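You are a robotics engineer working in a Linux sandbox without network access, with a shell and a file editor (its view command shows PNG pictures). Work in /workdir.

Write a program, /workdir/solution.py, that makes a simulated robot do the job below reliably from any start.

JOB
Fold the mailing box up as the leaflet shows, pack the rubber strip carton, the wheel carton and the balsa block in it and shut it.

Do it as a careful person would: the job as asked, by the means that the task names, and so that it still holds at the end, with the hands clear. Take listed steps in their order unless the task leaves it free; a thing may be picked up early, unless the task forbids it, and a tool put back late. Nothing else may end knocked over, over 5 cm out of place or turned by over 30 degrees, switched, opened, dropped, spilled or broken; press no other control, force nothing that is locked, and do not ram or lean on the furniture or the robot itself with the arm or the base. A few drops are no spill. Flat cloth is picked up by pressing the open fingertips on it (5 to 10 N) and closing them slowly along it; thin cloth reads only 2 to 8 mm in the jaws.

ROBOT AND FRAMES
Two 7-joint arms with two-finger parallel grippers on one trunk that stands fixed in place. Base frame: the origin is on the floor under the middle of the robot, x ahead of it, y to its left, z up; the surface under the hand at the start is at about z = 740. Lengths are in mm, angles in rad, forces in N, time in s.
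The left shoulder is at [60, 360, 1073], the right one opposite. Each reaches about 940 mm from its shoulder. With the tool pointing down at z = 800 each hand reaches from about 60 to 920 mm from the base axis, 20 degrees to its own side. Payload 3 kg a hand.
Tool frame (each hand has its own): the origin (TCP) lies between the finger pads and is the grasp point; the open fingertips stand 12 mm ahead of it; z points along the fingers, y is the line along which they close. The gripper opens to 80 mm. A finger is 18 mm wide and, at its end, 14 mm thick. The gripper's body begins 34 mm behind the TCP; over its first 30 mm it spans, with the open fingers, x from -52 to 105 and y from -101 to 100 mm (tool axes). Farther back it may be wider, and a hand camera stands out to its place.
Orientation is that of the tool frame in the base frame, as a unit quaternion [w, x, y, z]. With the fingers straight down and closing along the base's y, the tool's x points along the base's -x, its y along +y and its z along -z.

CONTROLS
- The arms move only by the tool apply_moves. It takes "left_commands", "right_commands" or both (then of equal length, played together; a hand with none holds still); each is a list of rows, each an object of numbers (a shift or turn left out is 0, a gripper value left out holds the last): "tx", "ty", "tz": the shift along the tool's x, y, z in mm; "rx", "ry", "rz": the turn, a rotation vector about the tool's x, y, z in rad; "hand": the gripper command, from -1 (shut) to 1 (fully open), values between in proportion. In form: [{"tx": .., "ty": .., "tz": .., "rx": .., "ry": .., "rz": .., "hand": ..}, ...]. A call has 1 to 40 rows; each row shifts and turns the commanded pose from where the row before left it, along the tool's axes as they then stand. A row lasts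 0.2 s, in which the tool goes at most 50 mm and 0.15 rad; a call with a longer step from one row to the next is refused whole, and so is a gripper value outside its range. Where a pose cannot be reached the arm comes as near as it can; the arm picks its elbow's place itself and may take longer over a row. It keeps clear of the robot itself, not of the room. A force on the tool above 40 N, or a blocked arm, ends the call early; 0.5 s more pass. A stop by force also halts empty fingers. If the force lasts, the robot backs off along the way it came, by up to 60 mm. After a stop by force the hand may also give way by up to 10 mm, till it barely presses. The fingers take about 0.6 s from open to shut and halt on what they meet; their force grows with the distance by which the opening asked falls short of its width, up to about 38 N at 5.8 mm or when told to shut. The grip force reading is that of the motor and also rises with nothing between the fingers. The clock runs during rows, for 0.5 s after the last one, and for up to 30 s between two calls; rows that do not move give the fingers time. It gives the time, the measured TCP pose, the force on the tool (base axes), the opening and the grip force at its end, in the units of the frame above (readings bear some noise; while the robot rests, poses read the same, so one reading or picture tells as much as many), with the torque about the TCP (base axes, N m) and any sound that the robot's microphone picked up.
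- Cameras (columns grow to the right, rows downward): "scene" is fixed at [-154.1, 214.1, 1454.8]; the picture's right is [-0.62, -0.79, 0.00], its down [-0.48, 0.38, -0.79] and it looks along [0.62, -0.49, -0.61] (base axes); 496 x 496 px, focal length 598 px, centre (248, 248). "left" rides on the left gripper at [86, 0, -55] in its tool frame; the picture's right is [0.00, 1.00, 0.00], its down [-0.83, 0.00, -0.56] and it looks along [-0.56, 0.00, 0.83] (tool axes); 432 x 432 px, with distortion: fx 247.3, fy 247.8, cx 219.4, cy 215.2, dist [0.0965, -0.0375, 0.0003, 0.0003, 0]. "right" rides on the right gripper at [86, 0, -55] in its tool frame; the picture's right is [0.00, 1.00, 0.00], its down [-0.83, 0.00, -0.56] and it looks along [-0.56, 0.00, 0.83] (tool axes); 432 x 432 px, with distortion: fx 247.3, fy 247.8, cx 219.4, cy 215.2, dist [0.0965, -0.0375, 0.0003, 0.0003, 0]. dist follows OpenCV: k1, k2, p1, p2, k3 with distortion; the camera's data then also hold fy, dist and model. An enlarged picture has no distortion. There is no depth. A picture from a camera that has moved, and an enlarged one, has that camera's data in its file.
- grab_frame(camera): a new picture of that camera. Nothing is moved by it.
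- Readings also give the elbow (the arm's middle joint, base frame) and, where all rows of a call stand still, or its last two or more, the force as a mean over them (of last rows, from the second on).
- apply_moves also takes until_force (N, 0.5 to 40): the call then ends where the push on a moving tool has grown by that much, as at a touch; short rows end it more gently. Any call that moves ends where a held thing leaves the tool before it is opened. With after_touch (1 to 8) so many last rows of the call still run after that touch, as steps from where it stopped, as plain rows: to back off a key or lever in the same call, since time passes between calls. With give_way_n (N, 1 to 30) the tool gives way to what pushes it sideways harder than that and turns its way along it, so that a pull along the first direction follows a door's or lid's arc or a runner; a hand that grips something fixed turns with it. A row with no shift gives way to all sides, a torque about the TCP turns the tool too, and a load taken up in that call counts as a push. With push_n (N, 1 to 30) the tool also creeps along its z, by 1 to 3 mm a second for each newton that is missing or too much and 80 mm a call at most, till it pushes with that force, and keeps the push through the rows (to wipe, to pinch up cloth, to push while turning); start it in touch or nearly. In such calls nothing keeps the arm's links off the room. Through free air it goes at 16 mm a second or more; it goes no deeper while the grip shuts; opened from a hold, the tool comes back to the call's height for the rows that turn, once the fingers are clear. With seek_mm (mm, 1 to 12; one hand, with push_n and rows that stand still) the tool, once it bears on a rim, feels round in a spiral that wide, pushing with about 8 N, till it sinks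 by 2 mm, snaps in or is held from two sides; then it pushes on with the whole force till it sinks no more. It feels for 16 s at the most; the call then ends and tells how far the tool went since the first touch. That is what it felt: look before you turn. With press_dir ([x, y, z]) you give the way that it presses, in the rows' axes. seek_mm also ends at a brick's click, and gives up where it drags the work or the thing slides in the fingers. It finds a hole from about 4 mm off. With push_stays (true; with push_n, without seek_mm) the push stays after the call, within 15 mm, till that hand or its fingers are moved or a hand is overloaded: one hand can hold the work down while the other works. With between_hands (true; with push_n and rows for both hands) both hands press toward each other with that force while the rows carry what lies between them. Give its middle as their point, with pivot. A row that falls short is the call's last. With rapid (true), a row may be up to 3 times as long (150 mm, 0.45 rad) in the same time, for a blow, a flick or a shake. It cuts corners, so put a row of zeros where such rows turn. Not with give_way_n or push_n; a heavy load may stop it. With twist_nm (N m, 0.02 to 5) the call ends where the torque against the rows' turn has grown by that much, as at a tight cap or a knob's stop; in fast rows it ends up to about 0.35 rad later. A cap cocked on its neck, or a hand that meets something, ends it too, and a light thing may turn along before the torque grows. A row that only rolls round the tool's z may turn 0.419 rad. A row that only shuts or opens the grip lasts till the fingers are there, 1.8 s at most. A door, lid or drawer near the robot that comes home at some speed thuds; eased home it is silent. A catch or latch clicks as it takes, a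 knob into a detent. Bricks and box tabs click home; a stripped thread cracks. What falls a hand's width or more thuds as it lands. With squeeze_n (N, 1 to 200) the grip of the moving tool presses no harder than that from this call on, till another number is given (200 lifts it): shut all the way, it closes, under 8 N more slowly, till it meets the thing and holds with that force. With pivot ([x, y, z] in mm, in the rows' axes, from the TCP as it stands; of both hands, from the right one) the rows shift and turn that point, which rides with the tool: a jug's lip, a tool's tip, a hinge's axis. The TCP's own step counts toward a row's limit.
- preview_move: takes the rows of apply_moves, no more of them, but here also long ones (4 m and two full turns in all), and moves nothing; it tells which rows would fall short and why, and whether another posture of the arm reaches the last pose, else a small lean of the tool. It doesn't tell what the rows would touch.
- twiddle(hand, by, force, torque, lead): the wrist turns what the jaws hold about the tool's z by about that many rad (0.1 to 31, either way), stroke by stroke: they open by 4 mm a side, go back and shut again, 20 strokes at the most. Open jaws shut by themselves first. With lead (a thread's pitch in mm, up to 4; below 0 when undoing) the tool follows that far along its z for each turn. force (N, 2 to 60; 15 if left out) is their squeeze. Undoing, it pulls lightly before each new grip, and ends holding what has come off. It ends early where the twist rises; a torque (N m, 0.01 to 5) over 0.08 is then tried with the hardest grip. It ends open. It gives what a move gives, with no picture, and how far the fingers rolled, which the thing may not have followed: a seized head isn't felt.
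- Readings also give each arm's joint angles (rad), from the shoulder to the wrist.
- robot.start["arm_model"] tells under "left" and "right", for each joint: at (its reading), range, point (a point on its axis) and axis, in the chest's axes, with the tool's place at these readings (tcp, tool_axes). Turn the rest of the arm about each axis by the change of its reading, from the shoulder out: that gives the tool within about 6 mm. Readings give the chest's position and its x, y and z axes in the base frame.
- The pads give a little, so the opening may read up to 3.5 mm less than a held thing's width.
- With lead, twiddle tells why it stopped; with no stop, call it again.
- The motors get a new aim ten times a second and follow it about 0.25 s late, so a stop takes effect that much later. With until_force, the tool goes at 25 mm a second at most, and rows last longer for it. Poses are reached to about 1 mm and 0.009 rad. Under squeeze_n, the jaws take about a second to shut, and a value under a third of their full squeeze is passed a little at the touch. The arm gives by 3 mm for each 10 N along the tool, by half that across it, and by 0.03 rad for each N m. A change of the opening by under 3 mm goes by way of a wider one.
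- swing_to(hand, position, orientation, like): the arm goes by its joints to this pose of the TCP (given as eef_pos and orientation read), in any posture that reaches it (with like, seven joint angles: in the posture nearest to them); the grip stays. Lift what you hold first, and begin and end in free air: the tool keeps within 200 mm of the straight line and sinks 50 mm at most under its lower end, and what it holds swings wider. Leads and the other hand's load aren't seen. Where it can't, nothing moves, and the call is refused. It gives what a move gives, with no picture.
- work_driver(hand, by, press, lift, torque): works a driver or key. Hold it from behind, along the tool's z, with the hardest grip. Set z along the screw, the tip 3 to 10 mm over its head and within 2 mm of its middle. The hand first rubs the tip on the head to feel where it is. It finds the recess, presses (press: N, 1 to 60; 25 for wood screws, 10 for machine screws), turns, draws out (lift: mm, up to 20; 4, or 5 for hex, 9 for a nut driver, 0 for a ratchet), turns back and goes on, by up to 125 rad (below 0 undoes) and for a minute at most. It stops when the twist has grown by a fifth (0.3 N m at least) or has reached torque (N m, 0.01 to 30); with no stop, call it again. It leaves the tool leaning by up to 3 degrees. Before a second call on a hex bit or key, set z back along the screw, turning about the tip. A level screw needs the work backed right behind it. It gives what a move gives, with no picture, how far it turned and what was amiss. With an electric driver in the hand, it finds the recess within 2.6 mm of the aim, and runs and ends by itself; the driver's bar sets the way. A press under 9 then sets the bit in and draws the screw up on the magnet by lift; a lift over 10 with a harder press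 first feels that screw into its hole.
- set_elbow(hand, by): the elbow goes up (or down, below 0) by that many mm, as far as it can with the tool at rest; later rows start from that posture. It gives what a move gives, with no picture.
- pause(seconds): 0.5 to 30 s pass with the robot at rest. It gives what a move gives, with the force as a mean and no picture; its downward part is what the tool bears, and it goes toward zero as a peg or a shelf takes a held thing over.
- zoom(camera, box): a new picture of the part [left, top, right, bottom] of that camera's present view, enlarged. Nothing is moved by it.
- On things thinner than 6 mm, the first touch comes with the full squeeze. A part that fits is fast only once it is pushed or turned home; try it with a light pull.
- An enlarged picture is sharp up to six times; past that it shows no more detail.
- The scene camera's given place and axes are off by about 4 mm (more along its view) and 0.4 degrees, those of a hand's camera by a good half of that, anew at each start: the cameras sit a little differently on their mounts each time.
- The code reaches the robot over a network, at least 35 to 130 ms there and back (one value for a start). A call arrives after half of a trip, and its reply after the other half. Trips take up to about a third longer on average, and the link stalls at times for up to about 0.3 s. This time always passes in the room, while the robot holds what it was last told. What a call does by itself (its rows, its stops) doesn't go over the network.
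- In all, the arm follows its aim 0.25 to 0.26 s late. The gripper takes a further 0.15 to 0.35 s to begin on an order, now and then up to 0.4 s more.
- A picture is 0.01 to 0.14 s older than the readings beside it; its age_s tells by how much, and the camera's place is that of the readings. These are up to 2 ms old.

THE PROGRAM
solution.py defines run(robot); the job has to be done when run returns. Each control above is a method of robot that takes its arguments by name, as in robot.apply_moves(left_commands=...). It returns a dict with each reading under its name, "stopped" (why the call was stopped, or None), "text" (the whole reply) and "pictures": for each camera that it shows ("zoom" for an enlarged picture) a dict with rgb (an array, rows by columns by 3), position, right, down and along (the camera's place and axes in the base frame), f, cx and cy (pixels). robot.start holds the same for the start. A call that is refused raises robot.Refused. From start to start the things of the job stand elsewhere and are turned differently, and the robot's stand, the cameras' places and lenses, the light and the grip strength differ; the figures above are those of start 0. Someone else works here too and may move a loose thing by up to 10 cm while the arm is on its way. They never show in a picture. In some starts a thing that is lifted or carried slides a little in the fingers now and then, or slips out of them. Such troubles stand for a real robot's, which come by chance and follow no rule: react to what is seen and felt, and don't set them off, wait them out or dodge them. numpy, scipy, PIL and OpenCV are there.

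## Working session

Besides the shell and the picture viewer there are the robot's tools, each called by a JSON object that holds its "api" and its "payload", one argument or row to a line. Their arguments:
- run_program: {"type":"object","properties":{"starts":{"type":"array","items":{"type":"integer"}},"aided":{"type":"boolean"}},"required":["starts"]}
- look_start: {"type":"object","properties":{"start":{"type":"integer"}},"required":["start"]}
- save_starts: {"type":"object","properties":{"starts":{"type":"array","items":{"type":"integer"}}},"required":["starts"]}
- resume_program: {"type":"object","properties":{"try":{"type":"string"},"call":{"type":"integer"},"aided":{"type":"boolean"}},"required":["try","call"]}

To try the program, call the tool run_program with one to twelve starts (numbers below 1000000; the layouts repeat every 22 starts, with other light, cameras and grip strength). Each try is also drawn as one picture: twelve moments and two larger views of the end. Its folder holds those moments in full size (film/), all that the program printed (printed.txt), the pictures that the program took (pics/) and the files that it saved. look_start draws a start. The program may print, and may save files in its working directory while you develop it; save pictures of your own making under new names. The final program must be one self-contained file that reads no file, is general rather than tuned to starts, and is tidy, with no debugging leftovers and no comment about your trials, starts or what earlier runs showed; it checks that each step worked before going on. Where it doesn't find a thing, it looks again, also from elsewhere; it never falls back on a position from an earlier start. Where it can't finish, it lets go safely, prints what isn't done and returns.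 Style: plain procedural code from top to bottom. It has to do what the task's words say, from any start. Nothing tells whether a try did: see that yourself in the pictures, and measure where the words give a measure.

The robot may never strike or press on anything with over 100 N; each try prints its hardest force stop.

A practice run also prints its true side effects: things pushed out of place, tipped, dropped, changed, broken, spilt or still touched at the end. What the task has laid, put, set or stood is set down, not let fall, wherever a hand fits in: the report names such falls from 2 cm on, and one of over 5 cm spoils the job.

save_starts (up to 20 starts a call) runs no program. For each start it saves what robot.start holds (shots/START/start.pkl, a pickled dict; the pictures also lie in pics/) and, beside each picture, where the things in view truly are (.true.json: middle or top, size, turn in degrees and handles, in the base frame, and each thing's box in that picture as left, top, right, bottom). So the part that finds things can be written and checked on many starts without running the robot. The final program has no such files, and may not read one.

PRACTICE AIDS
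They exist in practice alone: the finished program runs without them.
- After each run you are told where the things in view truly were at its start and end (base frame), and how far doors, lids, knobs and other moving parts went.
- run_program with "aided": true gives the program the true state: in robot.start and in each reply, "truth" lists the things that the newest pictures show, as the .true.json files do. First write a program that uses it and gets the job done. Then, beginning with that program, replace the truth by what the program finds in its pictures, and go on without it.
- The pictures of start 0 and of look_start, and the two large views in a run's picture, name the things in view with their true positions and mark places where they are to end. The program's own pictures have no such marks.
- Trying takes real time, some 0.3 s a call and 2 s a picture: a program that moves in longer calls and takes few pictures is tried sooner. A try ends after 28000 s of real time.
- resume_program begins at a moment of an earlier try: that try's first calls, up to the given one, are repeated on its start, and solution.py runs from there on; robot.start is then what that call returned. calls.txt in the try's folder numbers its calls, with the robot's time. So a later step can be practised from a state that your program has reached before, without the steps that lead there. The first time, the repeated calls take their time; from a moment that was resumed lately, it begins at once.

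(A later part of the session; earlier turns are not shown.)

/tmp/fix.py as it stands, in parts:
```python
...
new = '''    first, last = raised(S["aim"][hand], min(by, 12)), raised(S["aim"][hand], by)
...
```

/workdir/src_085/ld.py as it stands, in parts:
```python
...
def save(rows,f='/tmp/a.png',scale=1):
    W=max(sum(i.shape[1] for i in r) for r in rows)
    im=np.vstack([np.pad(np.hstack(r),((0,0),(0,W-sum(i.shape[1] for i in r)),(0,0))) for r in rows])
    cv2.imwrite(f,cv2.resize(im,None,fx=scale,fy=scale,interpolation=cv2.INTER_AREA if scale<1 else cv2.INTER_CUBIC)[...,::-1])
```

{"api": "run_program", "payload": {
  "starts": [136,202,224,246,268,290],
  "aided": true
}}

```text
start 136: the program ran to its end; ended at 1095 s after 581 calls; force stops 0; side effects: none; picture: runs/090_start136/film.png
truly, at the start (base frame, mm): mailing box middle [387.0, -299.0, 741.0], turned 9.0 degrees; rubber strip carton middle [518.0, -603.0, 754.0], turned 160.0 degrees; mailing box inside top [386.0, -297.0, 743.0], turned 9.0 degrees; wheel carton middle [345.0, -527.0, 753.0], turned -77.0 degrees; balsa block middle [335.0, -656.0, 752.0], turned 127.0 degrees; mailing box wall top middle [406.0, -425.0, 741.0], turned to -0.0 degrees (shut 90.0, open 0.0); mailing box front wall middle [402.0, -400.0, 741.0], turned to -0.0 degrees (shut 90.0, open 0.0); mailing box inner wall middle [410.0, -450.0, 741.0], turned to 0.0 degrees (shut 90.0, open 0.0); mailing box left front ear middle [285.0, -420.0, 741.0], turned to -0.0 degrees (shut 90.0, open 0.0); mailing box right front ear middle [520.0, -384.0, 741.0], turned to -0.0 degrees (shut 90.0, open 0.0); mailing box left side middle [269.0, -317.0, 741.0], turned to 0.0 degrees (shut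 90.0, open 0.0); mailing box right side middle [504.0, -281.0, 741.0], turned to 0.0 degrees (shut 90.0, open 0.0); mailing box right lid wing middle [464.0, -83.0, 741.0], turned to 0.0 degrees (shut 90.0, open 0.0); propeller unit middle [561.0, 150.0, 771.0], turned -90.0 degrees; mailing box back wall middle [371.0, -198.0, 741.0], turned to -0.0 degrees (shut 90.0, open 0.0); mailing box lid flap middle [342.0, -12.0, 741.0], turned to 0.0 degrees (shut 90.0, open 0.0)
truly, at the end (base frame, mm): mailing box middle [406.0, -292.0, 741.0], turned 0.0 degrees; mailing box inside top [406.0, -291.0, 743.0], turned 0.0 degrees; mailing box wall top middle [407.0, -368.0, 787.0], turned to 81.5 degrees (shut 90.0, open 0.0); mailing box front wall middle [407.0, -372.0, 764.0], turned to 89.4 degrees (shut 90.0, open 0.0); polishing cloth middle [393.0, -811.0, 754.0], its own corners [[282.0, -738.0, 755.0], [308.0, -825.0, 741.0], [508.0, -832.0, 741.0], [452.0, -723.0, 741.0]], 38% lying open; mailing box inner wall middle [407.0, -365.0, 765.0], turned to 97.5 degrees (shut 90.0, open 0.0); mailing box lid flap middle [407.0, -360.0, 763.0], turned to 85.0 degrees (shut 90.0, open 0.0)
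truly, parts that move: mailing box wall top turns from 90 (shut) to 0 (open) degrees: -0 at the start, -0 to 97.8 on the way, 81.5 at the end; mailing box front wall turns from 90 (shut) to 0 (open) degrees: -0 at the start, -0 to 90.7 on the way, 89.4 at the end; mailing box inner wall turns from 90 (shut) to 0 (open) degrees: 0 at the start, -1.5 to 109 on the way, 97.5 at the end; mailing box left front ear turns from 90 (shut) to 0 (open) degrees: -0 at the start, -20.5 to 150.3 on the way, 89.6 at the end; mailing box right front ear turns from 90 (shut) to 0 (open) degrees: -0 at the start, -13.3 to 152.3 on the way, 89.6 at the end; mailing box left side turns from 90 (shut) to 0 (open) degrees: 0 at the start, 0 to 143.3 on the way, 89.9 at the end; mailing box right side turns from 90 (shut) to 0 (open) degrees: 0 at the start, 0 to 140.8 on the way, 89.5 at the end; mailing box right lid wing turns from 90 (shut) to 0 (open) degrees: 0 at the start, 0 to 165.9 on the way, 97.9 at the end
[123] fold up the left side: the left side does not stay up
[371] pack the balsa block: the balsa block is not between the fingers
[581] The box is packed and shut.
t 1095.0 LS90 RS90 LF90 RF90 LB89 RB90 FW89 WT82 IW98 BW87 LID95 LW97 RW98 FL85

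start 202: the program ran to its end; ended at 962 s after 519 calls; force stops 0; side effects: none; picture: runs/090_start202/film.png
truly, at the start (base frame, mm): mailing box middle [387.0, -299.0, 741.0], turned 9.0 degrees; rubber strip carton middle [518.0, -603.0, 754.0], turned 160.0 degrees; mailing box inside top [386.0, -297.0, 743.0], turned 9.0 degrees; wheel carton middle [345.0, -527.0, 753.0], turned -77.0 degrees; balsa block middle [335.0, -656.0, 752.0], turned 127.0 degrees; mailing box right lid wing middle [464.0, -83.0, 741.0], turned to 0.0 degrees (shut 90.0, open 0.0); mailing box inner wall middle [410.0, -450.0, 741.0], turned to 0.0 degrees (shut 90.0, open 0.0); mailing box right back ear middle [489.0, -181.0, 741.0], turned to 0.0 degrees (shut 90.0, open 0.0); mailing box wall top middle [406.0, -425.0, 741.0], turned to -0.0 degrees (shut 90.0, open 0.0); mailing box lid middle [356.0, -103.0, 741.0], turned to 0.0 degrees (shut 90.0, open 0.0); mailing box front wall middle [402.0, -400.0, 741.0], turned to -0.0 degrees (shut 90.0, open 0.0); mailing box left front ear middle [285.0, -420.0, 741.0], turned to -0.0 degrees (shut 90.0, open 0.0); mailing box lid flap middle [342.0, -12.0, 741.0], turned to 0.0 degrees (shut 90.0, open 0.0); mailing box back wall middle [371.0, -198.0, 741.0], turned to -0.0 degrees (shut 90.0, open 0.0); mailing box right side middle [504.0, -281.0, 741.0], turned to 0.0 degrees (shut 90.0, open 0.0); propeller unit middle [561.0, 150.0, 771.0], turned -90.0 degrees
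truly, at the end (base frame, mm): mailing box middle [481.0, -331.0, 741.0], turned 17.0 degrees; mailing box inside top [481.0, -329.0, 743.0], turned 17.0 degrees; mailing box wall top middle [503.0, -404.0, 787.0], turned to 81.0 degrees (shut 90.0, open 0.0); mailing box front wall middle [504.0, -407.0, 764.0], turned to 89.4 degrees (shut 90.0, open 0.0); mailing box inner wall middle [502.0, -400.0, 765.0], turned to 98.0 degrees (shut 90.0, open 0.0); mailing box lid flap middle [501.0, -396.0, 762.0], turned to 84.5 degrees (shut 90.0, open 0.0); polishing cloth middle [393.0, -811.0, 754.0], its own corners [[282.0, -738.0, 755.0], [308.0, -825.0, 741.0], [508.0, -832.0, 741.0], [452.0, -723.0, 741.0]], 38% lying open; mailing box left side middle [389.0, -358.0, 764.0], turned to 89.6 degrees (shut 90.0, open 0.0); mailing box left lid wing middle [394.0, -352.0, 766.0], turned to 98.6 degrees (shut 90.0, open 0.0); mailing box lid middle [479.0, -324.0, 783.0], turned to 95.1 degrees (shut 90.0, open 0.0)
truly, parts that move: mailing box right lid wing turns from 90 (shut) to 0 (open) degrees: 0 at the start, 0 to 166.4 on the way, 98.4 at the end; mailing box inner wall turns from 90 (shut) to 0 (open) degrees: 0 at the start, -1.4 to 108.4 on the way, 98 at the end; mailing box right back ear turns from 90 (shut) to 0 (open) degrees: 0 at the start, -8.4 to 156.3 on the way, 89.6 at the end; mailing box wall top turns from 90 (shut) to 0 (open) degrees: -0 at the start, -0 to 98.1 on the way, 81 at the end; mailing box lid turns from 90 (shut) to 0 (open) degrees: 0 at the start, -0.2 to 95.1 on the way, 95.1 at the end; mailing box front wall turns from 90 (shut) to 0 (open) degrees: -0 at the start, -0 to 90.6 on the way, 89.4 at the end; mailing box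 left front ear turns from 90 (shut) to 0 (open) degrees: -0 at the start, -6.7 to 147.2 on the way, 89.6 at the end; mailing box lid flap turns from 90 (shut) to 0 (open) degrees: 0 at the start, 0 to 106.1 on the way, 84.5 at the end
[358] crease the left wing: no posture of the arms reaches there
[519] The box is packed and shut.
t 962.1 LS90 RS90 LF90 RF90 LB89 RB90 FW89 WT81 IW98 BW87 LID95 LW99 RW98 FL84

start 224: the program ran to its end; ended at 1056 s after 580 calls; force stops 0; side effects: none; picture: runs/090_start224/film.png
truly, at the start (base frame, mm): mailing box middle [387.0, -299.0, 741.0], turned 9.0 degrees; rubber strip carton middle [517.0, -603.0, 754.0], turned 160.0 degrees; mailing box inside top [386.0, -297.0, 743.0], turned 9.0 degrees; wheel carton middle [345.0, -527.0, 753.0], turned -77.0 degrees; balsa block middle [334.0, -656.0, 752.0], turned 127.0 degrees; mailing box right lid wing middle [464.0, -84.0, 741.0], turned to 0.0 degrees (shut 90.0, open 0.0); mailing box lid flap middle [342.0, -12.0, 741.0], turned to 0.0 degrees (shut 90.0, open 0.0); mailing box lid middle [356.0, -103.0, 741.0], turned to 0.0 degrees (shut 90.0, open 0.0); mailing box inner wall middle [410.0, -450.0, 741.0], turned to 0.0 degrees (shut 90.0, open 0.0); mailing box wall top middle [406.0, -425.0, 741.0], turned to -0.0 degrees (shut 90.0, open 0.0); mailing box front wall middle [402.0, -400.0, 741.0], turned to -0.0 degrees (shut 90.0, open 0.0); mailing box right front ear middle [520.0, -384.0, 741.0], turned to -0.0 degrees (shut 90.0, open 0.0); mailing box right back ear middle [489.0, -181.0, 741.0], turned to 0.0 degrees (shut 90.0, open 0.0); mailing box back wall middle [371.0, -198.0, 741.0], turned to -0.0 degrees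 (shut 90.0, open 0.0); mailing box left lid wing middle [248.0, -117.0, 741.0], turned to 0.0 degrees (shut 90.0, open 0.0); propeller unit middle [561.0, 150.0, 771.0], turned -90.0 degrees
truly, at the end (base frame, mm): mailing box inside top [406.0, -291.0, 743.0], turned 0.0 degrees; mailing box wall top middle [406.0, -369.0, 787.0], turned to 81.3 degrees (shut 90.0, open 0.0); mailing box front wall middle [406.0, -372.0, 764.0], turned to 89.4 degrees (shut 90.0, open 0.0); polishing cloth middle [393.0, -811.0, 754.0], its own corners [[281.0, -738.0, 755.0], [308.0, -825.0, 741.0], [507.0, -832.0, 741.0], [452.0, -723.0, 741.0]], 38% lying open; mailing box inner wall middle [406.0, -365.0, 765.0], turned to 97.7 degrees (shut 90.0, open 0.0); mailing box lid flap middle [406.0, -360.0, 763.0], turned to 85.0 degrees (shut 90.0, open 0.0)
truly, parts that move: mailing box right lid wing turns from 90 (shut) to 0 (open) degrees: 0 at the start, 0 to 167 on the way, 98.7 at the end; mailing box lid flap turns from 90 (shut) to 0 (open) degrees: 0 at the start, 0 to 104.3 on the way, 85 at the end; mailing box lid turns from 90 (shut) to 0 (open) degrees: 0 at the start, -0.2 to 94.6 on the way, 94.6 at the end; mailing box inner wall turns from 90 (shut) to 0 (open) degrees: 0 at the start, -1.5 to 109 on the way, 97.7 at the end; mailing box wall top turns from 90 (shut) to 0 (open) degrees: -0 at the start, -0 to 98.1 on the way, 81.3 at the end; mailing box front wall turns from 90 (shut) to 0 (open) degrees: -0 at the start, -0 to 90.6 on the way, 89.4 at the end; mailing box right front ear turns from 90 (shut) to 0 (open) degrees: -0 at the start, -11.9 to 148.4 on the way, 89.6 at the end; mailing box right back ear turns from 90 (shut) to 0 (open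) degrees: 0 at the start, -11.9 to 159.6 on the way, 89.6 at the end
[133] fold up the left side: the left side does not stay up
[331] pack the rubber strip carton: the rubber strip carton is not between the fingers
[580] The box is packed and shut.
t 1056.0 LS90 RS90 LF90 RF90 LB89 RB90 FW89 WT81 IW98 BW87 LID95 LW98 RW99 FL85

start 246: the program ran to its end; ended at 1079 s after 596 calls; force stops 2, the hardest at 44 N; side effects: none; picture: runs/090_start246/film.png
truly, at the start (base frame, mm): mailing box middle [387.0, -299.0, 741.0], turned 9.0 degrees; rubber strip carton middle [517.0, -603.0, 754.0], turned 160.0 degrees; mailing box inside top [386.0, -297.0, 743.0], turned 9.0 degrees; wheel carton middle [345.0, -527.0, 753.0], turned -77.0 degrees; balsa block middle [334.0, -656.0, 752.0], turned 127.0 degrees; mailing box right lid wing middle [464.0, -84.0, 741.0], turned to 0.0 degrees (shut 90.0, open 0.0); mailing box inner wall middle [410.0, -450.0, 741.0], turned to 0.0 degrees (shut 90.0, open 0.0); mailing box right back ear middle [489.0, -181.0, 741.0], turned to 0.0 degrees (shut 90.0, open 0.0); mailing box lid middle [356.0, -103.0, 741.0], turned to 0.0 degrees (shut 90.0, open 0.0); mailing box lid flap middle [342.0, -12.0, 741.0], turned to 0.0 degrees (shut 90.0, open 0.0); mailing box wall top middle [406.0, -425.0, 741.0], turned to -0.0 degrees (shut 90.0, open 0.0); mailing box front wall middle [402.0, -400.0, 741.0], turned to -0.0 degrees (shut 90.0, open 0.0); propeller unit middle [561.0, 150.0, 771.0], turned -90.0 degrees; mailing box back wall middle [371.0, -198.0, 741.0], turned to -0.0 degrees (shut 90.0, open 0.0); mailing box left front ear middle [285.0, -420.0, 741.0], turned to -0.0 degrees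 (shut 90.0, open 0.0); thumb nut middle [625.0, 122.0, 751.0], turned 90.0 degrees
truly, at the end (base frame, mm): mailing box middle [411.0, -308.0, 741.0], turned 3.0 degrees; mailing box inside top [411.0, -307.0, 743.0], turned 3.0 degrees; mailing box wall top middle [415.0, -384.0, 787.0], turned to 81.2 degrees (shut 90.0, open 0.0); mailing box front wall middle [415.0, -387.0, 764.0], turned to 89.4 degrees (shut 90.0, open 0.0); mailing box inner wall middle [415.0, -380.0, 765.0], turned to 97.8 degrees (shut 90.0, open 0.0); mailing box lid flap middle [414.0, -376.0, 762.0], turned to 84.5 degrees (shut 90.0, open 0.0); polishing cloth middle [393.0, -811.0, 754.0], its own corners [[281.0, -738.0, 755.0], [308.0, -825.0, 741.0], [507.0, -832.0, 741.0], [452.0, -723.0, 741.0]], 38% lying open
truly, parts that move: mailing box right lid wing turns from 90 (shut) to 0 (open) degrees: 0 at the start, 0 to 164 on the way, 96.9 at the end; mailing box inner wall turns from 90 (shut) to 0 (open) degrees: 0 at the start, -1.5 to 109.9 on the way, 97.8 at the end; mailing box right back ear turns from 90 (shut) to 0 (open) degrees: 0 at the start, -22 to 159.6 on the way, 89.5 at the end; mailing box lid turns from 90 (shut) to 0 (open) degrees: 0 at the start, -0.2 to 95.2 on the way, 95.2 at the end; mailing box lid flap turns from 90 (shut) to 0 (open) degrees: 0 at the start, 0 to 102.5 on the way, 84.5 at the end; mailing box wall top turns from 90 (shut) to 0 (open) degrees: -0 at the start, -0 to 98 on the way, 81.2 at the end; mailing box front wall turns from 90 (shut) to 0 (open) degrees: -0 at the start, -0 to 90.6 on the way, 89.4 at the end; mailing box back wall turns from 90 (shut) to 0 (open) degrees: -0 at the start, -0.1 to 87.7 on the way,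 87.4 at the end
[55] fold up the right side: the right hand did not get through: stopped in row 13 (right hand): the force on the tool passed its limit
[147] fold up the left side: the left side does not stay up
[164] fold up the left side: the left hand did not get through: stopped in row 2 (right hand): the force on the tool passed its limit at
[596] The box is packed and shut.
t 1078.7 LS90 RS90 LF90 RF90 LB89 RB90 FW89 WT81 IW98 BW87 LID95 LW99 RW97 FL84

start 268: the program ran to its end; ended at 103 s after 66 calls; force stops 0; side effects: none; picture: runs/090_start268/film.png
truly, at the start (base frame, mm): mailing box middle [387.0, -299.0, 741.0], turned 9.0 degrees; rubber strip carton middle [518.0, -603.0, 754.0], turned 160.0 degrees; mailing box inside top [386.0, -297.0, 743.0], turned 9.0 degrees; wheel carton middle [345.0, -527.0, 753.0], turned -77.0 degrees; balsa block middle [335.0, -656.0, 752.0], turned 127.0 degrees; tail fin middle [692.0, 114.0, 770.0], turned -90.0 degrees; box leaflet middle [767.0, -236.0, 873.0], turned -99.0 degrees; thumb nut middle [625.0, 122.0, 751.0], turned 90.0 degrees; wing strut middle [687.0, 150.0, 775.0], turned -90.0 degrees; propeller unit middle [561.0, 150.0, 771.0], turned -90.0 degrees; mailing box right lid wing middle [464.0, -83.0, 741.0], turned to 0.0 degrees (shut 90.0, open 0.0); mailing box right back ear middle [489.0, -181.0, 741.0], turned to 0.0 degrees (shut 90.0, open 0.0); wing strut middle [687.0, 186.0, 775.0], turned -90.0 degrees; wing pylon middle [625.0, 178.0, 756.0], turned -90.0 degrees; mailing box inner wall middle [410.0, -450.0, 741.0], turned to 0.0 degrees (shut 90.0, open 0.0); mailing box wall top middle [406.0, -425.0, 741.0], turned to -0.0 degrees (shut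 90.0, open 0.0)
truly, at the end (base frame, mm): mailing box middle [387.0, -299.0, 741.0], turned 9.0 degrees; rubber strip carton middle [518.0, -603.0, 754.0], turned 160.0 degrees; mailing box inside top [386.0, -297.0, 743.0], turned 9.0 degrees; wheel carton middle [345.0, -527.0, 753.0], turned -77.0 degrees; balsa block middle [335.0, -656.0, 752.0], turned 127.0 degrees; mailing box inner wall middle [410.0, -450.0, 741.0], turned to 0.0 degrees (shut 90.0, open 0.0); mailing box wall top middle [406.0, -425.0, 741.0], turned to -0.0 degrees (shut 90.0, open 0.0); polishing cloth middle [393.0, -811.0, 754.0], its own corners [[282.0, -738.0, 755.0], [308.0, -825.0, 741.0], [508.0, -832.0, 741.0], [452.0, -723.0, 741.0]], 38% lying open; mailing box front wall middle [402.0, -400.0, 741.0], turned to -0.0 degrees (shut 90.0, open 0.0); mailing box right front ear middle [520.0, -384.0, 741.0], turned to -0.0 degrees (shut 90.0, open 0.0); mailing box left front ear middle [285.0, -420.0, 741.0], turned to -0.0 degrees (shut 90.0, open 0.0)
truly, parts that move: mailing box right lid wing turns from 90 (shut) to 0 (open) degrees: 0 at the start, 0 to 0 on the way, 0 at the end; mailing box right back ear turns from 90 (shut) to 0 (open) degrees: 0 at the start, 0 to 0 on the way, 0 at the end; mailing box inner wall turns from 90 (shut) to 0 (open) degrees: 0 at the start, 0 to 0 on the way, 0 at the end; mailing box wall top turns from 90 (shut) to 0 (open) degrees: -0 at the start, -0 to -0 on the way, -0 at the end; mailing box front wall turns from 90 (shut) to 0 (open) degrees: -0 at the start, -0 to -0 on the way, -0 at the end; mailing box right front ear turns from 90 (shut) to 0 (open) degrees: -0 at the start, -0 to -0 on the way, -0 at the end; mailing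 box left front ear turns from 90 (shut) to 0 (open) degrees: -0 at the start, -0 to -0 on the way, -0 at the end; mailing box right side turns from 90 (shut) to 0 (open) degrees: 0 at the start, 0 to 0 on the way, 0 at the end
[9] find the box and the things: no posture of the arms reaches there
[13] find the box and the things: no posture of the arms reaches there
[22] find the box and the things: no posture of the arms reaches there
[26] find the box and the things: no posture of the arms reaches there
[30] find the box and the things: no posture of the arms reaches there
[39] find the box and the things: no safe way for the arms
[43] find the box and the things: no posture of the arms reaches there
[47] find the box and the things: no posture of the arms reaches there
[56] find the box and the things: no safe way for the arms
[65] find the box and the things: no posture of the arms reaches there
[66] Not done: the whole job
t 103.2

start 290: the program ran to its end; ended at 1025 s after 562 calls; force stops 0; side effects: none; picture: runs/090_start290/film.png
truly, at the start (base frame, mm): mailing box middle [387.0, -299.0, 741.0], turned 9.0 degrees; rubber strip carton middle [518.0, -603.0, 754.0], turned 160.0 degrees; mailing box inside top [386.0, -297.0, 743.0], turned 9.0 degrees; wheel carton middle [345.0, -527.0, 753.0], turned -77.0 degrees; balsa block middle [335.0, -656.0, 752.0], turned 127.0 degrees; mailing box right lid wing middle [464.0, -83.0, 741.0], turned to 0.0 degrees (shut 90.0, open 0.0); mailing box right back ear middle [489.0, -181.0, 741.0], turned to 0.0 degrees (shut 90.0, open 0.0); mailing box lid middle [356.0, -103.0, 741.0], turned to 0.0 degrees (shut 90.0, open 0.0); mailing box lid flap middle [342.0, -12.0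, 741.0], turned to 0.0 degrees (shut 90.0, open 0.0); mailing box back wall middle [371.0, -198.0, 741.0], turned to -0.0 degrees (shut 90.0, open 0.0); mailing box front wall middle [402.0, -400.0, 741.0], turned to -0.0 degrees (shut 90.0, open 0.0); mailing box left front ear middle [285.0, -420.0, 741.0], turned to -0.0 degrees (shut 90.0, open 0.0); mailing box wall top middle [406.0, -425.0, 741.0], turned to -0.0 degrees (shut 90.0, open 0.0); mailing box inner wall middle [410.0, -450.0, 741.0], turned to 0.0 degrees (shut 90.0, open 0.0); mailing box left side middle [269.0, -317.0, 741.0], turned to 0.0 degrees (shut 90.0, open 0.0); propeller unit middle [561.0, 150.0, 771.0], turned -90.0 degrees
truly, at the end (base frame, mm): mailing box middle [386.0, -297.0, 741.0], turned -11.0 degrees; mailing box inside top [387.0, -296.0, 743.0], turned -11.0 degrees; mailing box wall top middle [371.0, -372.0, 787.0], turned to 81.0 degrees (shut 90.0, open 0.0); polishing cloth middle [393.0, -811.0, 754.0], its own corners [[282.0, -738.0, 755.0], [308.0, -825.0, 741.0], [508.0, -832.0, 741.0], [452.0, -723.0, 741.0]], 38% lying open; mailing box front wall middle [371.0, -375.0, 764.0], turned to 89.4 degrees (shut 90.0, open 0.0); mailing box inner wall middle [372.0, -368.0, 765.0], turned to 98.0 degrees (shut 90.0, open 0.0); mailing box lid flap middle [373.0, -364.0, 763.0], turned to 85.1 degrees (shut 90.0, open 0.0)
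truly, parts that move: mailing box right lid wing turns from 90 (shut) to 0 (open) degrees: 0 at the start, 0 to 166.7 on the way, 98.5 at the end; mailing box right back ear turns from 90 (shut) to 0 (open) degrees: 0 at the start, -10.6 to 159.3 on the way, 89.6 at the end; mailing box lid turns from 90 (shut) to 0 (open) degrees: 0 at the start, -0.2 to 94.6 on the way, 94.6 at the end; mailing box lid flap turns from 90 (shut) to 0 (open) degrees: 0 at the start, 0 to 112.1 on the way, 85.1 at the end; mailing box back wall turns from 90 (shut) to 0 (open) degrees: -0 at the start, -0.1 to 87.7 on the way, 87.4 at the end; mailing box front wall turns from 90 (shut) to 0 (open) degrees: -0 at the start, -0.1 to 90.7 on the way, 89.4 at the end; mailing box left front ear turns from 90 (shut) to 0 (open) degrees: -0 at the start, -2.7 to 149.6 on the way, 89.6 at the end; mailing box wall top turns from 90 (shut) to 0 (open) degrees: -0 at the start, -0 to 97.9 on the way, 81 at the end
[355] pack the balsa block: the balsa block is not between the fingers
[562] The box is packed and shut.
t 1024.5 LS90 RS90 LF90 RF90 LB89 RB90 FW89 WT81 IW98 BW87 LID95 LW97 RW98 FL85
```

```bash
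cd /workdir; cp solution_088.py solution.py; for d in runs/090_start*; do echo "#### $d"; grep "PRINT\|STOP\|REFUSED\|CARRY\|FAILED" $d/log.txt | grep -v "until\|touch" | cut -c1-170; done
```

```text
#### runs/090_start136
[68 126s] CARRY [ 380.8 -303.8    5.3] [ 420. -300.    0.]
[123 215s] PRINT fold up the left side: the left side does not stay up
[162 287s] CARRY [ 429.6 -299.5   -4.2] [ 435. -300.   20.]
[198 366s] CARRY [ 434.1 -298.9   20.1] [ 405. -330.   30.]
[277 539s] CARRY [ 405.2 -330.4   30.1] [ 450. -300.   10.]
[342 660s] STOP apply_moves stopped in row 7 (right hand): the force on the tool changed by as much as was asked; the commanded pose now l
[358 694s] STOP apply_moves stopped in row 7 (right hand): the force on the tool changed by as much as was asked; the commanded pose now l
[371 719s] PRINT pack the balsa block: the balsa block is not between the fingers
[389 760s] STOP apply_moves stopped in row 7 (right hand): the force on the tool changed by as much as was asked; the commanded pose now l
[464 894s] CARRY [ 444.3 -306.4    8.5] [ 405. -315.  -20.]
[518 983s] CARRY [ 399.9 -317.4  -21.8] [ 405. -300.    0.]
[581 1095s] PRINT The box is packed and shut.
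#### runs/090_start202
[77 132s] CARRY [ 379.9 -305.8    4.4] [ 420. -300.    0.]
[144 233s] CARRY [ 427.6 -298.7   -4.4] [ 420. -300.   30.]
[180 308s] CARRY [ 420.2 -299.3   29.9] [ 390. -270.   20.]
[308 563s] STOP apply_moves stopped in row 7 (right hand): the force on the tool changed by as much as was asked; the commanded pose now l
[323 594s] STOP apply_moves stopped in row 3 (right hand): the force on the tool changed by as much as was asked; the commanded pose now l
[334 615s] STOP apply_moves stopped in row 7 (right hand): the force on the tool changed by as much as was asked; the commanded pose now l
[351 651s] STOP apply_moves stopped in row 7 (right hand): the force on the tool changed by as much as was asked; the commanded pose now l
[358 661s] PRINT crease the left wing: no posture of the arms reaches there
[359 661s] CARRY [ 393.2 -274.    20.7] [ 495. -330.   20.]
[519 962s] PRINT The box is packed and shut.
#### runs/090_start224
[68 122s] CARRY [ 380.1 -303.9    4.9] [ 420. -300.    0.]
[133 221s] PRINT fold up the left side: the left side does not stay up
[173 293s] CARRY [ 429.4 -296.9   -5.4] [ 420. -300.   30.]
[209 369s] CARRY [ 418.2 -300.1   30.1] [ 405. -300.    0.]
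[331 595s] PRINT pack the rubber strip carton: the rubber strip carton is not between the fingers
[351 647s] STOP apply_moves stopped in row 7 (right hand): the force on the tool changed by as much as was asked; the commanded pose now l
[366 678s] STOP apply_moves stopped in row 4 (right hand): the force on the tool changed by as much as was asked; the commanded pose now l
[377 700s] STOP apply_moves stopped in row 7 (right hand): the force on the tool changed by as much as was asked; the commanded pose now l
[394 738s] STOP apply_moves stopped in row 7 (right hand): the force on the tool changed by as much as was asked; the commanded pose now l
[463 857s] CARRY [ 401.  -301.2   -1. ] [ 390. -315.  -20.]
[516 941s] CARRY [ 380.7 -315.8  -23.3] [ 405. -300.    0.]
[580 1056s] PRINT The box is packed and shut.
#### runs/090_start246
[55 90s] STOP apply_moves stopped in row 13 (right hand): the force on the tool passed its limit at 44 N (the readings are from after th
[55 90s] PRINT fold up the right side: the right hand did not get through: stopped in row 13 (right hand): the force on the tool passed its limit at 44 N (the readings ar
[92 159s] CARRY [ 375.4 -306.4    3.5] [ 420. -300.    0.]
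[147 248s] PRINT fold up the left side: the left side does not stay up
[164 273s] STOP apply_moves stopped in row 2 (right hand): the force on the tool passed its limit at 40 N (the readings are from after the
[164 273s] PRINT fold up the left side: the left hand did not get through: stopped in row 2 (right hand): the force on the tool passed its limit at 40 N (the readings are
[207 348s] CARRY [ 430.1 -300.4   -4.5] [ 450. -300.   30.]
[245 426s] CARRY [ 448.1 -300.7   29.9] [ 405. -300.   20.]
[375 688s] STOP apply_moves stopped in row 7 (right hand): the force on the tool changed by as much as was asked; the commanded pose now l
[391 723s] STOP apply_moves stopped in row 7 (right hand): the force on the tool changed by as much as was asked; the commanded pose now l
[408 757s] STOP apply_moves stopped in row 7 (right hand): the force on the tool changed by as much as was asked; the commanded pose now l
[415 766s] CARRY [ 404.5 -302.5   20.5] [ 390. -315.  -20.]
[463 849s] CARRY [ 391.9 -318.4  -19.5] [ 405. -315.    0.]
[596 1079s] PRINT The box is packed and shut.
#### runs/090_start268
[9 10s] PRINT find the box and the things: no posture of the arms reaches there
[13 14s] PRINT find the box and the things: no posture of the arms reaches there
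[22 26s] PRINT find the box and the things: no posture of the arms reaches there
[26 34s] PRINT find the box and the things: no posture of the arms reaches there
[30 38s] PRINT find the box and the things: no posture of the arms reaches there
[39 52s] PRINT find the box and the things: no safe way for the arms
[43 59s] PRINT find the box and the things: no posture of the arms reaches there
[47 62s] PRINT find the box and the things: no posture of the arms reaches there
[56 77s] PRINT find the box and the things: no safe way for the arms
[65 99s] PRINT find the box and the things: no posture of the arms reaches there
[65 99s] FAILED find the box and the things cpu 11  box off [618.5 607. ] yaw -163.0 z 0 tilt 0
[66 103s] PRINT Not done: the whole job
#### runs/090_start290
[78 137s] CARRY [ 378.2 -304.4    4.1] [ 420. -300.    0.]
[145 241s] CARRY [ 427.  -296.6   -4.9] [ 420. -300.   30.]
[181 319s] CARRY [ 418.9 -300.6   29.6] [ 420. -300.    0.]
[314 570s] STOP apply_moves stopped in row 7 (right hand): the force on the tool changed by as much as was asked; the commanded pose now l
[331 606s] STOP apply_moves stopped in row 4 (right hand): the force on the tool changed by as much as was asked; the commanded pose now l
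[342 627s] STOP apply_moves stopped in row 7 (right hand): the force on the tool changed by as much as was asked; the commanded pose now l
[355 652s] PRINT pack the balsa block: the balsa block is not between the fingers
[378 705s] STOP apply_moves stopped in row 7 (right hand): the force on the tool changed by as much as was asked; the commanded pose now l
[450 827s] CARRY [ 419.4 -300.     0.8] [ 420. -330.  -30.]
[497 907s] CARRY [ 422.1 -330.4  -28.7] [ 390. -300.  -10.]
[562 1024s] PRINT The box is packed and shut.
```

```bash
cd /workdir; cat src/i_look.py; head -40 runs/090_start268/log.txt | cut -c1-200; ls runs/090_start268/pics | grep png | tr '\n' ' '
```

```text
# ---------------------------------------------------------------- looking

BASE = (0, 0, 0)            # the place whose frame has the base's axes


def view_option(point, camera, height, place=None, **more):
    """The pose in which a hand's camera looks down from a height above a point."""
    rotation = tool(camera, 21, camera + 180)
    tips = vec(*point, height) - rotation @ vec(86, 0, -55 - TIP)
    return dict(more, rotation=rotation, point=point, poses=[tips_at(tips, rotation, place)])


def look_from(point, height, place=None, cameras=(90, -90, 0, 180), **more):
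    """A picture from above a point, or from as near to it as an arm comes."""
    for aside in (0, 70, 140, 220, 300):
        chosen = choose([view_option(point + aside * heading(azimuth)[:2], camera, height, place, **more)
                         for camera in cameras for azimuth in (range(0, 360, 60) if aside else [0])])
        if chosen:
            break
    go(chosen)
    return take_picture(chosen[0]["hand"])


def look_over_table(ahead):
    """Two pictures from high up that together show the table."""
    go(choose([view_option((ahead, 230), 90, 560, BASE, hand="left")],
              [view_option((ahead, -270), -90, 560, BASE, hand="right")]))
    return [take_picture(hand) for hand in SIDE]


def find_thing(name, pictures):
    """Finds a thing in the pictures, or else in new ones from other places, which join them."""
    for point in ((450, -450), (700, -250), (700, 50), (450, -100), (450, 300), None):
        place = search_thing(name, pictures, vec(640, -120), 600, CELL)
        if place is not None:
            S["things"][name] = place
            return
        if point is None:
            raise RuntimeError(f"the {name} is not to be seen")
        pictures.append(look_from(point, 440, BASE))


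def survey():
    """Finds the flat blank and the things, calibrates the hand cameras on the blank and maps the table."""
    for hand in SIDE:
        lift(hand, 340)
    pictures = look_over_table(560 - 50 * (S["failures"] % 3))
    S["box"] = search_box(pictures)
    views = (90, [90], "left"), (210, [0, 180], "left"), (-70, [-90], "right"), (-230, [0, 180], "right")
    for y, cameras, hand in views:
        pictures.append(look_from(vec(0, y), 440, cameras=cameras, hand=hand))
    S["box"] = search_box(pictures[2:])
    if not fit_box(pictures[2:], calibrate=True):
        S["box"] = None
        raise RuntimeError("the box is not to be seen")
    for name in THINGS:
        find_thing(name, pictures)
    pictures.append(look_from(np.mean(list(S["things"].values()), 0)[:2], 500, BASE))
    for name in THINGS:
        find_thing(name, pictures)
    map_table(pictures)


def shows_all_of(picture, place):
    return in_view(picture, to_base([50 * heading(azimuth) + 27 * UP for azimuth in range(0, 360, 45)], place)).all()


def seen_again(name, picture):
    """A thing's place in a picture that shows all of it and all of its last place; else None."""
    before = S["things"][name]
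    place = search_thing(name, [picture], before, 170, CELL) if shows_all_of(picture, before) else None
    return place if place is not None and shows_all_of(picture, place) else None


def find_things():
    """Finds all the things again from above, since someone may have moved one."""
    picture = None
    for name, before in S["things"].items():
        place = picture and seen_again(name, picture)
        if place is None:
            picture = look_from(before[:2], 440, BASE)
            place = search_thing(name, [picture], before, 170, CELL)
        if place is None:
            find_thing(name, [picture])
        else:
            S["things"][name] = place


def check_things(pictures):
    """Checks that no picture shows a thing away from its place."""
    for name, before in S["things"].items():
        places = [seen_again(name, picture) for picture in pictures]
        if any(place is not None and np.linalg.norm((place - before)[:2]) > 30 for place in places):
            raise RuntimeError(f"the {name} is not where it was")


def find_box():
    """Finds the box again from above, and the things that lie around it. Gives the picture."""
    pictures = [look_from(vec(0, 0 if S["angles"]["lid"] else 120 if S["packed"] else 45), 420)]
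    before = S["box"]
    if fit_box(pictures) < 0.72:                # it may have been pushed
        pictures.append(look_from(vec(0, 0 if S["packed"] else 150), 500))
        best = 0, before
        nearby = [vec(*to_base((x, y, 0))[:2], before[2]) for x in (-30, 0, 30) for y in range(-60, 61, 30)]
        for guess in [search_box(pictures)] + nearby:
            S["box"] = guess
            share = fit_box(pictures) if np.linalg.norm((guess - before) * [1, 1, 3]) < 220 else 0
            best = (share, S["box"]) if share > best[0] else best
        S["box"] = best[1]
        if not best[0]:
            raise RuntimeError("the box is not to be seen")
    for name in S["things"]:
        place = seen_again(name, pictures[0])
        if place is not None:
            S["things"][name] = place
    return pictures[0]


def glance(options):
    """Checks the box's place from where the hands hover. In a repeated step it has just been found from above."""
    pictures = [take_picture(option["hand"]) for option in options if "rotation" in option]
    if not fit_box(pictures, slack=1.0) and not S["failures"]:
        raise RuntimeError("the box is not where it was")
    return pictures
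[0 0s] ===== 0 find the box and the things
[4 2s] go l90@560,230 r-90@560,-270
[9 10s] PRINT find the box and the things: no posture of the arms reaches there
[9 10s] go l90@510,230 r-90@510,-270
[13 14s] PRINT find the box and the things: no posture of the arms reaches there
[13 14s] go l90@460,230 r-90@460,-270
[17 17s] go l90@0,90 r-
[20 23s] go l0@-35,149 r-
[22 26s] PRINT find the box and the things: no posture of the arms reaches there
[22 26s] go l90@560,230 r-90@560,-270
[26 34s] PRINT find the box and the things: no posture of the arms reaches there
[26 34s] go l90@510,230 r-90@510,-270
[30 38s] PRINT find the box and the things: no posture of the arms reaches there
[30 38s] go l90@460,230 r-90@460,-270
[34 41s] go l90@-300,90 r-
[37 48s] go l0@-220,210 r-
[39 52s] go r-90@0,-70 l-
[39 52s] PRINT find the box and the things: no safe way for the arms
[39 52s] go l90@560,230 r-90@560,-270
[43 59s] PRINT find the box and the things: no posture of the arms reaches there
[43 59s] go l90@510,230 r-90@510,-270
[47 62s] PRINT find the box and the things: no posture of the arms reaches there
[47 62s] go l90@460,230 r-90@460,-270
[51 66s] go l90@-300,90 r-
[54 74s] go l0@-220,210 r-
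[56 77s] go r-90@0,-70 l-
[56 77s] PRINT find the box and the things: no safe way for the arms
[56 77s] go l90@560,230 r-90@560,-270
[60 84s] go l90@300,90 r-
[63 92s] go l-180@220,210 r-
[65 99s] PRINT find the box and the things: no posture of the arms reaches there
[65 99s] FAILED find the box and the things cpu 11  box off [618.5 607. ] yaw -163.0 z 0 tilt 0
[65 99s] go l- r-
[66 103s] PRINT Not done: the whole job
000_left.png 000_right.png 000_scene.png 009_left.png 010_right.png 014_left.png 015_right.png 018_left.png 019_right.png 023_left.png 026_left.png 030_left.png 031_right.png 034_left.png 035_right.png 039_left.png 040_right.png 044_left.png 046_left.png 050_left.png 051_right.png 055_left.png 056_right.png 059_left.png 060_right.png 064_left.png 067_left.png 071_left.png 072_right.png 076_left.png 079_left.png 
```

```bash
cd /workdir; cat src/g_find.py; python3 - <<'EOF'
import glob, os
from PIL import Image, ImageDraw
W=330
pics=sorted(glob.glob('runs/090_start268/pics/*.png'))[:12]
sheet=Image.new('RGB',(W*4,W*3))
for j,f in enumerate(pics):
    im=Image.open(f).convert('RGB').resize((W,W)); ImageDraw.Draw(im).text((4,4),os.path.basename(f),fill=(255,0,0)); sheet.paste(im,((j%4)*W,(j//4)*W))
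sheet.save('sheet_268.png')
EOF
```

```text
# ---------------------------------------------------------------- finding the box

def search_box(pictures):
    """The place at which the box's outline best matches the card seen from above."""
    points = grid_points(MAP_CORNER, MAP_SHAPE, CELL, CARD)
    votes, views = np.zeros(MAP_SHAPE), np.zeros(MAP_SHAPE)
    for picture in pictures:
        colours, shown = from_above(picture, points)
        votes += shown * (2.0 * is_card(colours) - 1)
        views += shown
    card = (votes / np.maximum(views, 1)).astype(np.float32)
    middle, best = MAP_CORNER + 100 * CELL, (-np.inf, None)
    for yaw in range(-180, 180, 4):
        drawn = draw_box((*middle, yaw))[:201, :201]
        ring = grown(drawn, 24) - grown(drawn, 4)
        match = correlate(card, drawn / drawn.sum() - ring / ring.sum())
        if match.max() > best[0]:
            best = match.max(), vec(*(MAP_CORNER + CELL * vec(*np.unravel_index(match.argmax(), MAP_SHAPE))), yaw)
    return best[1]


def along_edge(start, end, spacing=7.0):
    count = int(np.linalg.norm(end - start) / spacing)
    return start + (np.arange(count)[:, None] + 1) / (count + 1) * (end - start)


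def top_edge(name, angles):
    """Points along the cut edge that is uppermost when a panel stands, and the direction of that edge."""
    start, end = (vec(*corner, CARD / 2) for corner in PANELS[name][3][TOP_EDGE[name]:][:2])
    rotation, shift = panel_frames(angles)[name]
    return along_edge(start, end, np.linalg.norm(end - start) / 14) @ rotation.T + shift, rotation @ (end - start)


def box_edges():
    """Points on the box's sharp edges, each with the edge's direction and the way out of the card.

    A flat panel shows as a bright rim against the table. The cut edge of a standing one and the slots for
    the tabs show as dark lines, which have no way out.
    """
    rows = []
    flat = [name for name in PANELS if lies_flat(name)]
    for name in flat:
        corners = np.c_[PANELS[name][3], np.full(len(PANELS[name][3]), CARD)]
        for start, end in zip(corners, np.roll(corners, -1, 0)):
            out = np.cross(end - start, UP) / np.linalg.norm(end - start)
            out *= np.sign(out @ (start - corners.mean(0)))
            for point in along_edge(start, end):
                beside = [other for other in PANELS if inside(PANELS[other][3], point + 5 * out)]
                if all(other in EARS.values() and other not in flat and PANELS[other][0] != name for other in beside):
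                    rows.append([point - 0.6 * out, end - start, out])
    covered = [ear for (_, sy), ear in EARS.items() if S["angles"]["inner wall" if sy < 0 else "lid"]]
    for name in TOP_EDGE:
        if 60 < S["angles"][name] < 120 and name not in covered and (PANELS[name][0] != "lid" or "lid" in flat):
            points, direction = top_edge(name, S["angles"])
            rows += [[point, direction, np.zeros(3)] for point in points]
    if S["angles"]["inner wall"] > 60:
        rim = along_edge(vec(-85, -80.5, 47.5), vec(85, -80.5, 47.5), 5)
        rows += [[point, heading(0), heading(-90)] for point in rim]
    else:
        rows += [[vec(sx * x, -72.8, 2), heading(0), np.zeros(3)] for sx in SIDES for x in range(39, 69, 4)]
    return np.array(rows)


def unhidden(picture, points):
    """Which points of the box's frame no standing panel or arm hides."""
    shown = in_view(picture, to_base(points))
    for name, (rotation, shift) in panel_frames(S["angles"]).items():
        if not lies_flat(name):
            eye, flat = ((at - shift) @ rotation - CARD / 2 * UP for at in (to_box(picture["position"]), points))
            share = eye[2] / (eye[2] - flat[:, 2] + 1e-9)
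            shown &= ~((share > 0) & (share < 0.97) & inside(PANELS[name][3], eye + share[:, None] * (flat - eye)))
    return shown


def across_edge(picture, points, directions):
    """The pixels of edge points and the picture's direction across the edge at each."""
    pixels = project(picture, points)
    along = project(picture, points + directions / np.linalg.norm(directions, axis=-1, keepdims=True)) - pixels
    return pixels, along[:, ::-1] * [1, -1] / (np.linalg.norm(along, axis=1, keepdims=True) + 1e-9)


def brown_line(picture, pixels, across, offsets):
    """How much darker and browner than its neighbours the picture is at offsets across an edge."""
    spread = max(2.0, 0.018 * picture["f"] * 180 / (picture["position"][2] - TABLE))
    left, middle, right = (sample(picture["colours"], pixels[:, None] + (offsets + aside)[:, None] * across[:, None])
                           for aside in (-spread, 0, spread))
    darker = (0.6 * np.minimum(left, right) + 0.4 * np.maximum(left, right) - middle)[..., 2]
    browner = [1.5 * (middle - beside)[..., 0] for beside in (left, right)]
    return np.clip(darker, np.minimum(*browner), np.maximum(*browner))


def match_edges(picture, edges, reach):
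    """Looks across each edge for where it truly is. Gives the points found, their pixels and directions across."""
    edges = edges[unhidden(picture, edges[:, 0]) & unhidden(picture, edges[:, 0] + 5 * edges[:, 2])]
    if len(edges) == 0:
        return np.zeros((0, 3)), np.zeros((0, 2)), np.zeros((0, 2)), 0
    points = to_base(edges[:, 0])
    pixels, across = across_edge(picture, points, edges[:, 1] @ frame()[1].T)
    outward = ((project(picture, to_base(edges[:, 0] + edges[:, 2])) - pixels) * across).sum(1)
    across *= np.where(outward < 0, -1, 1)[:, None]
    offsets = np.arange(-reach, reach + 0.1, 0.25)
    within, beyond = (sample(picture["rgb"][..., 2], pixels[:, None] + (offsets + aside)[:, None] * across[:, None])
                      for aside in (-1, 1))
    rim = (within - beyond) / (within.max(1, keepdims=True) + 10)
    strength = np.where(edges[:, 2].any(1)[:, None], rim, brown_line(picture, pixels, across, offsets) / 2)
    found = strength.max(1) > 0.04
    best = offsets[(strength * (1 - 0.3 * (offsets / reach) ** 2)).argmax(1)]
    return edges[found, 0], (pixels + best[:, None] * across)[found], across[found], len(edges)


def fit_box(pictures, slack=10.0, calibrate=False):
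    """Fits the box's place to the edges in pictures, and with calibrate the cameras' mounts too.

    The slack is how far off the place may be. Gives the share of the edges that fit, or 0 if too few do.
    """
    edges, before = box_edges(), S["box"].copy()
    mount_slack = np.tile([1.25, 1.25, 1.25, 0.125, 0.125, 0.125], 2)

    def misses(values):
        mounts = dict(zip(SIDE, values[3:].reshape(2, 6))) if calibrate else S["mounts"]
        return np.concatenate([
            ((project(picture, to_base(points, values[:3]), mounts[picture["camera"]]) - pixels) * across).sum(1)
            for picture, (points, pixels, across, _) in zip(pictures, matches)])

    def weighted(values):
        return np.r_[misses(values) * weights, (values[:3] - before) * [1, 1, 2.5] / slack,
                     values[3:] / mount_slack[:len(values) - 3]]

    values = np.r_[S["box"], S["mounts"]["left"], S["mounts"]["right"]] if calibrate else S["box"].copy()
    for reach in (12, 8, 5, 3, 2) if slack > 5 else (5, 3, 2):
        matches = [match_edges(picture, edges, reach) for picture in pictures]
        for _ in range(2):
            weights = 1 / np.sqrt(1 + (misses(values) / (0.35 * reach)) ** 2)
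            values = least_squares(weighted, values, method="lm").x
        S["box"] = values[:3]
        if calibrate:
            S["mounts"] = dict(zip(SIDE, values[3:].reshape(2, 6)))
    close, looked_for = (abs(misses(values)) < 1.3).sum(), sum(match[3] for match in matches)
    if close >= max(4 * slack, 0.5 * looked_for):
        return close / looked_for
    S["box"] = before
    return 0


def standing_angle(picture, name):
    """The angle at which a panel's cut edge shows best, or 0 if the panel does not stand."""
    angles, scores = np.arange(-30 if name in EARS.values() else 35, 120, 1.0), []
    for angle in angles:
        points, direction = top_edge(name, dict(S["angles"], **{name: angle}))
        pixels, across = across_edge(picture, to_base(points), frame()[1] @ direction)
        darkness = brown_line(picture, pixels, across, np.zeros(1))[:, 0][in_view(picture, to_base(points))]
        scores.append(np.clip(darkness, -0.1, 0.6).mean() if len(darkness) >= 5 else -0.1)
    scores = np.convolve(scores, [0.25, 0.5, 0.25], "same")
    return max(angles[scores.argmax()], 0.0) if scores.max() > 0.04 else 0.0
```

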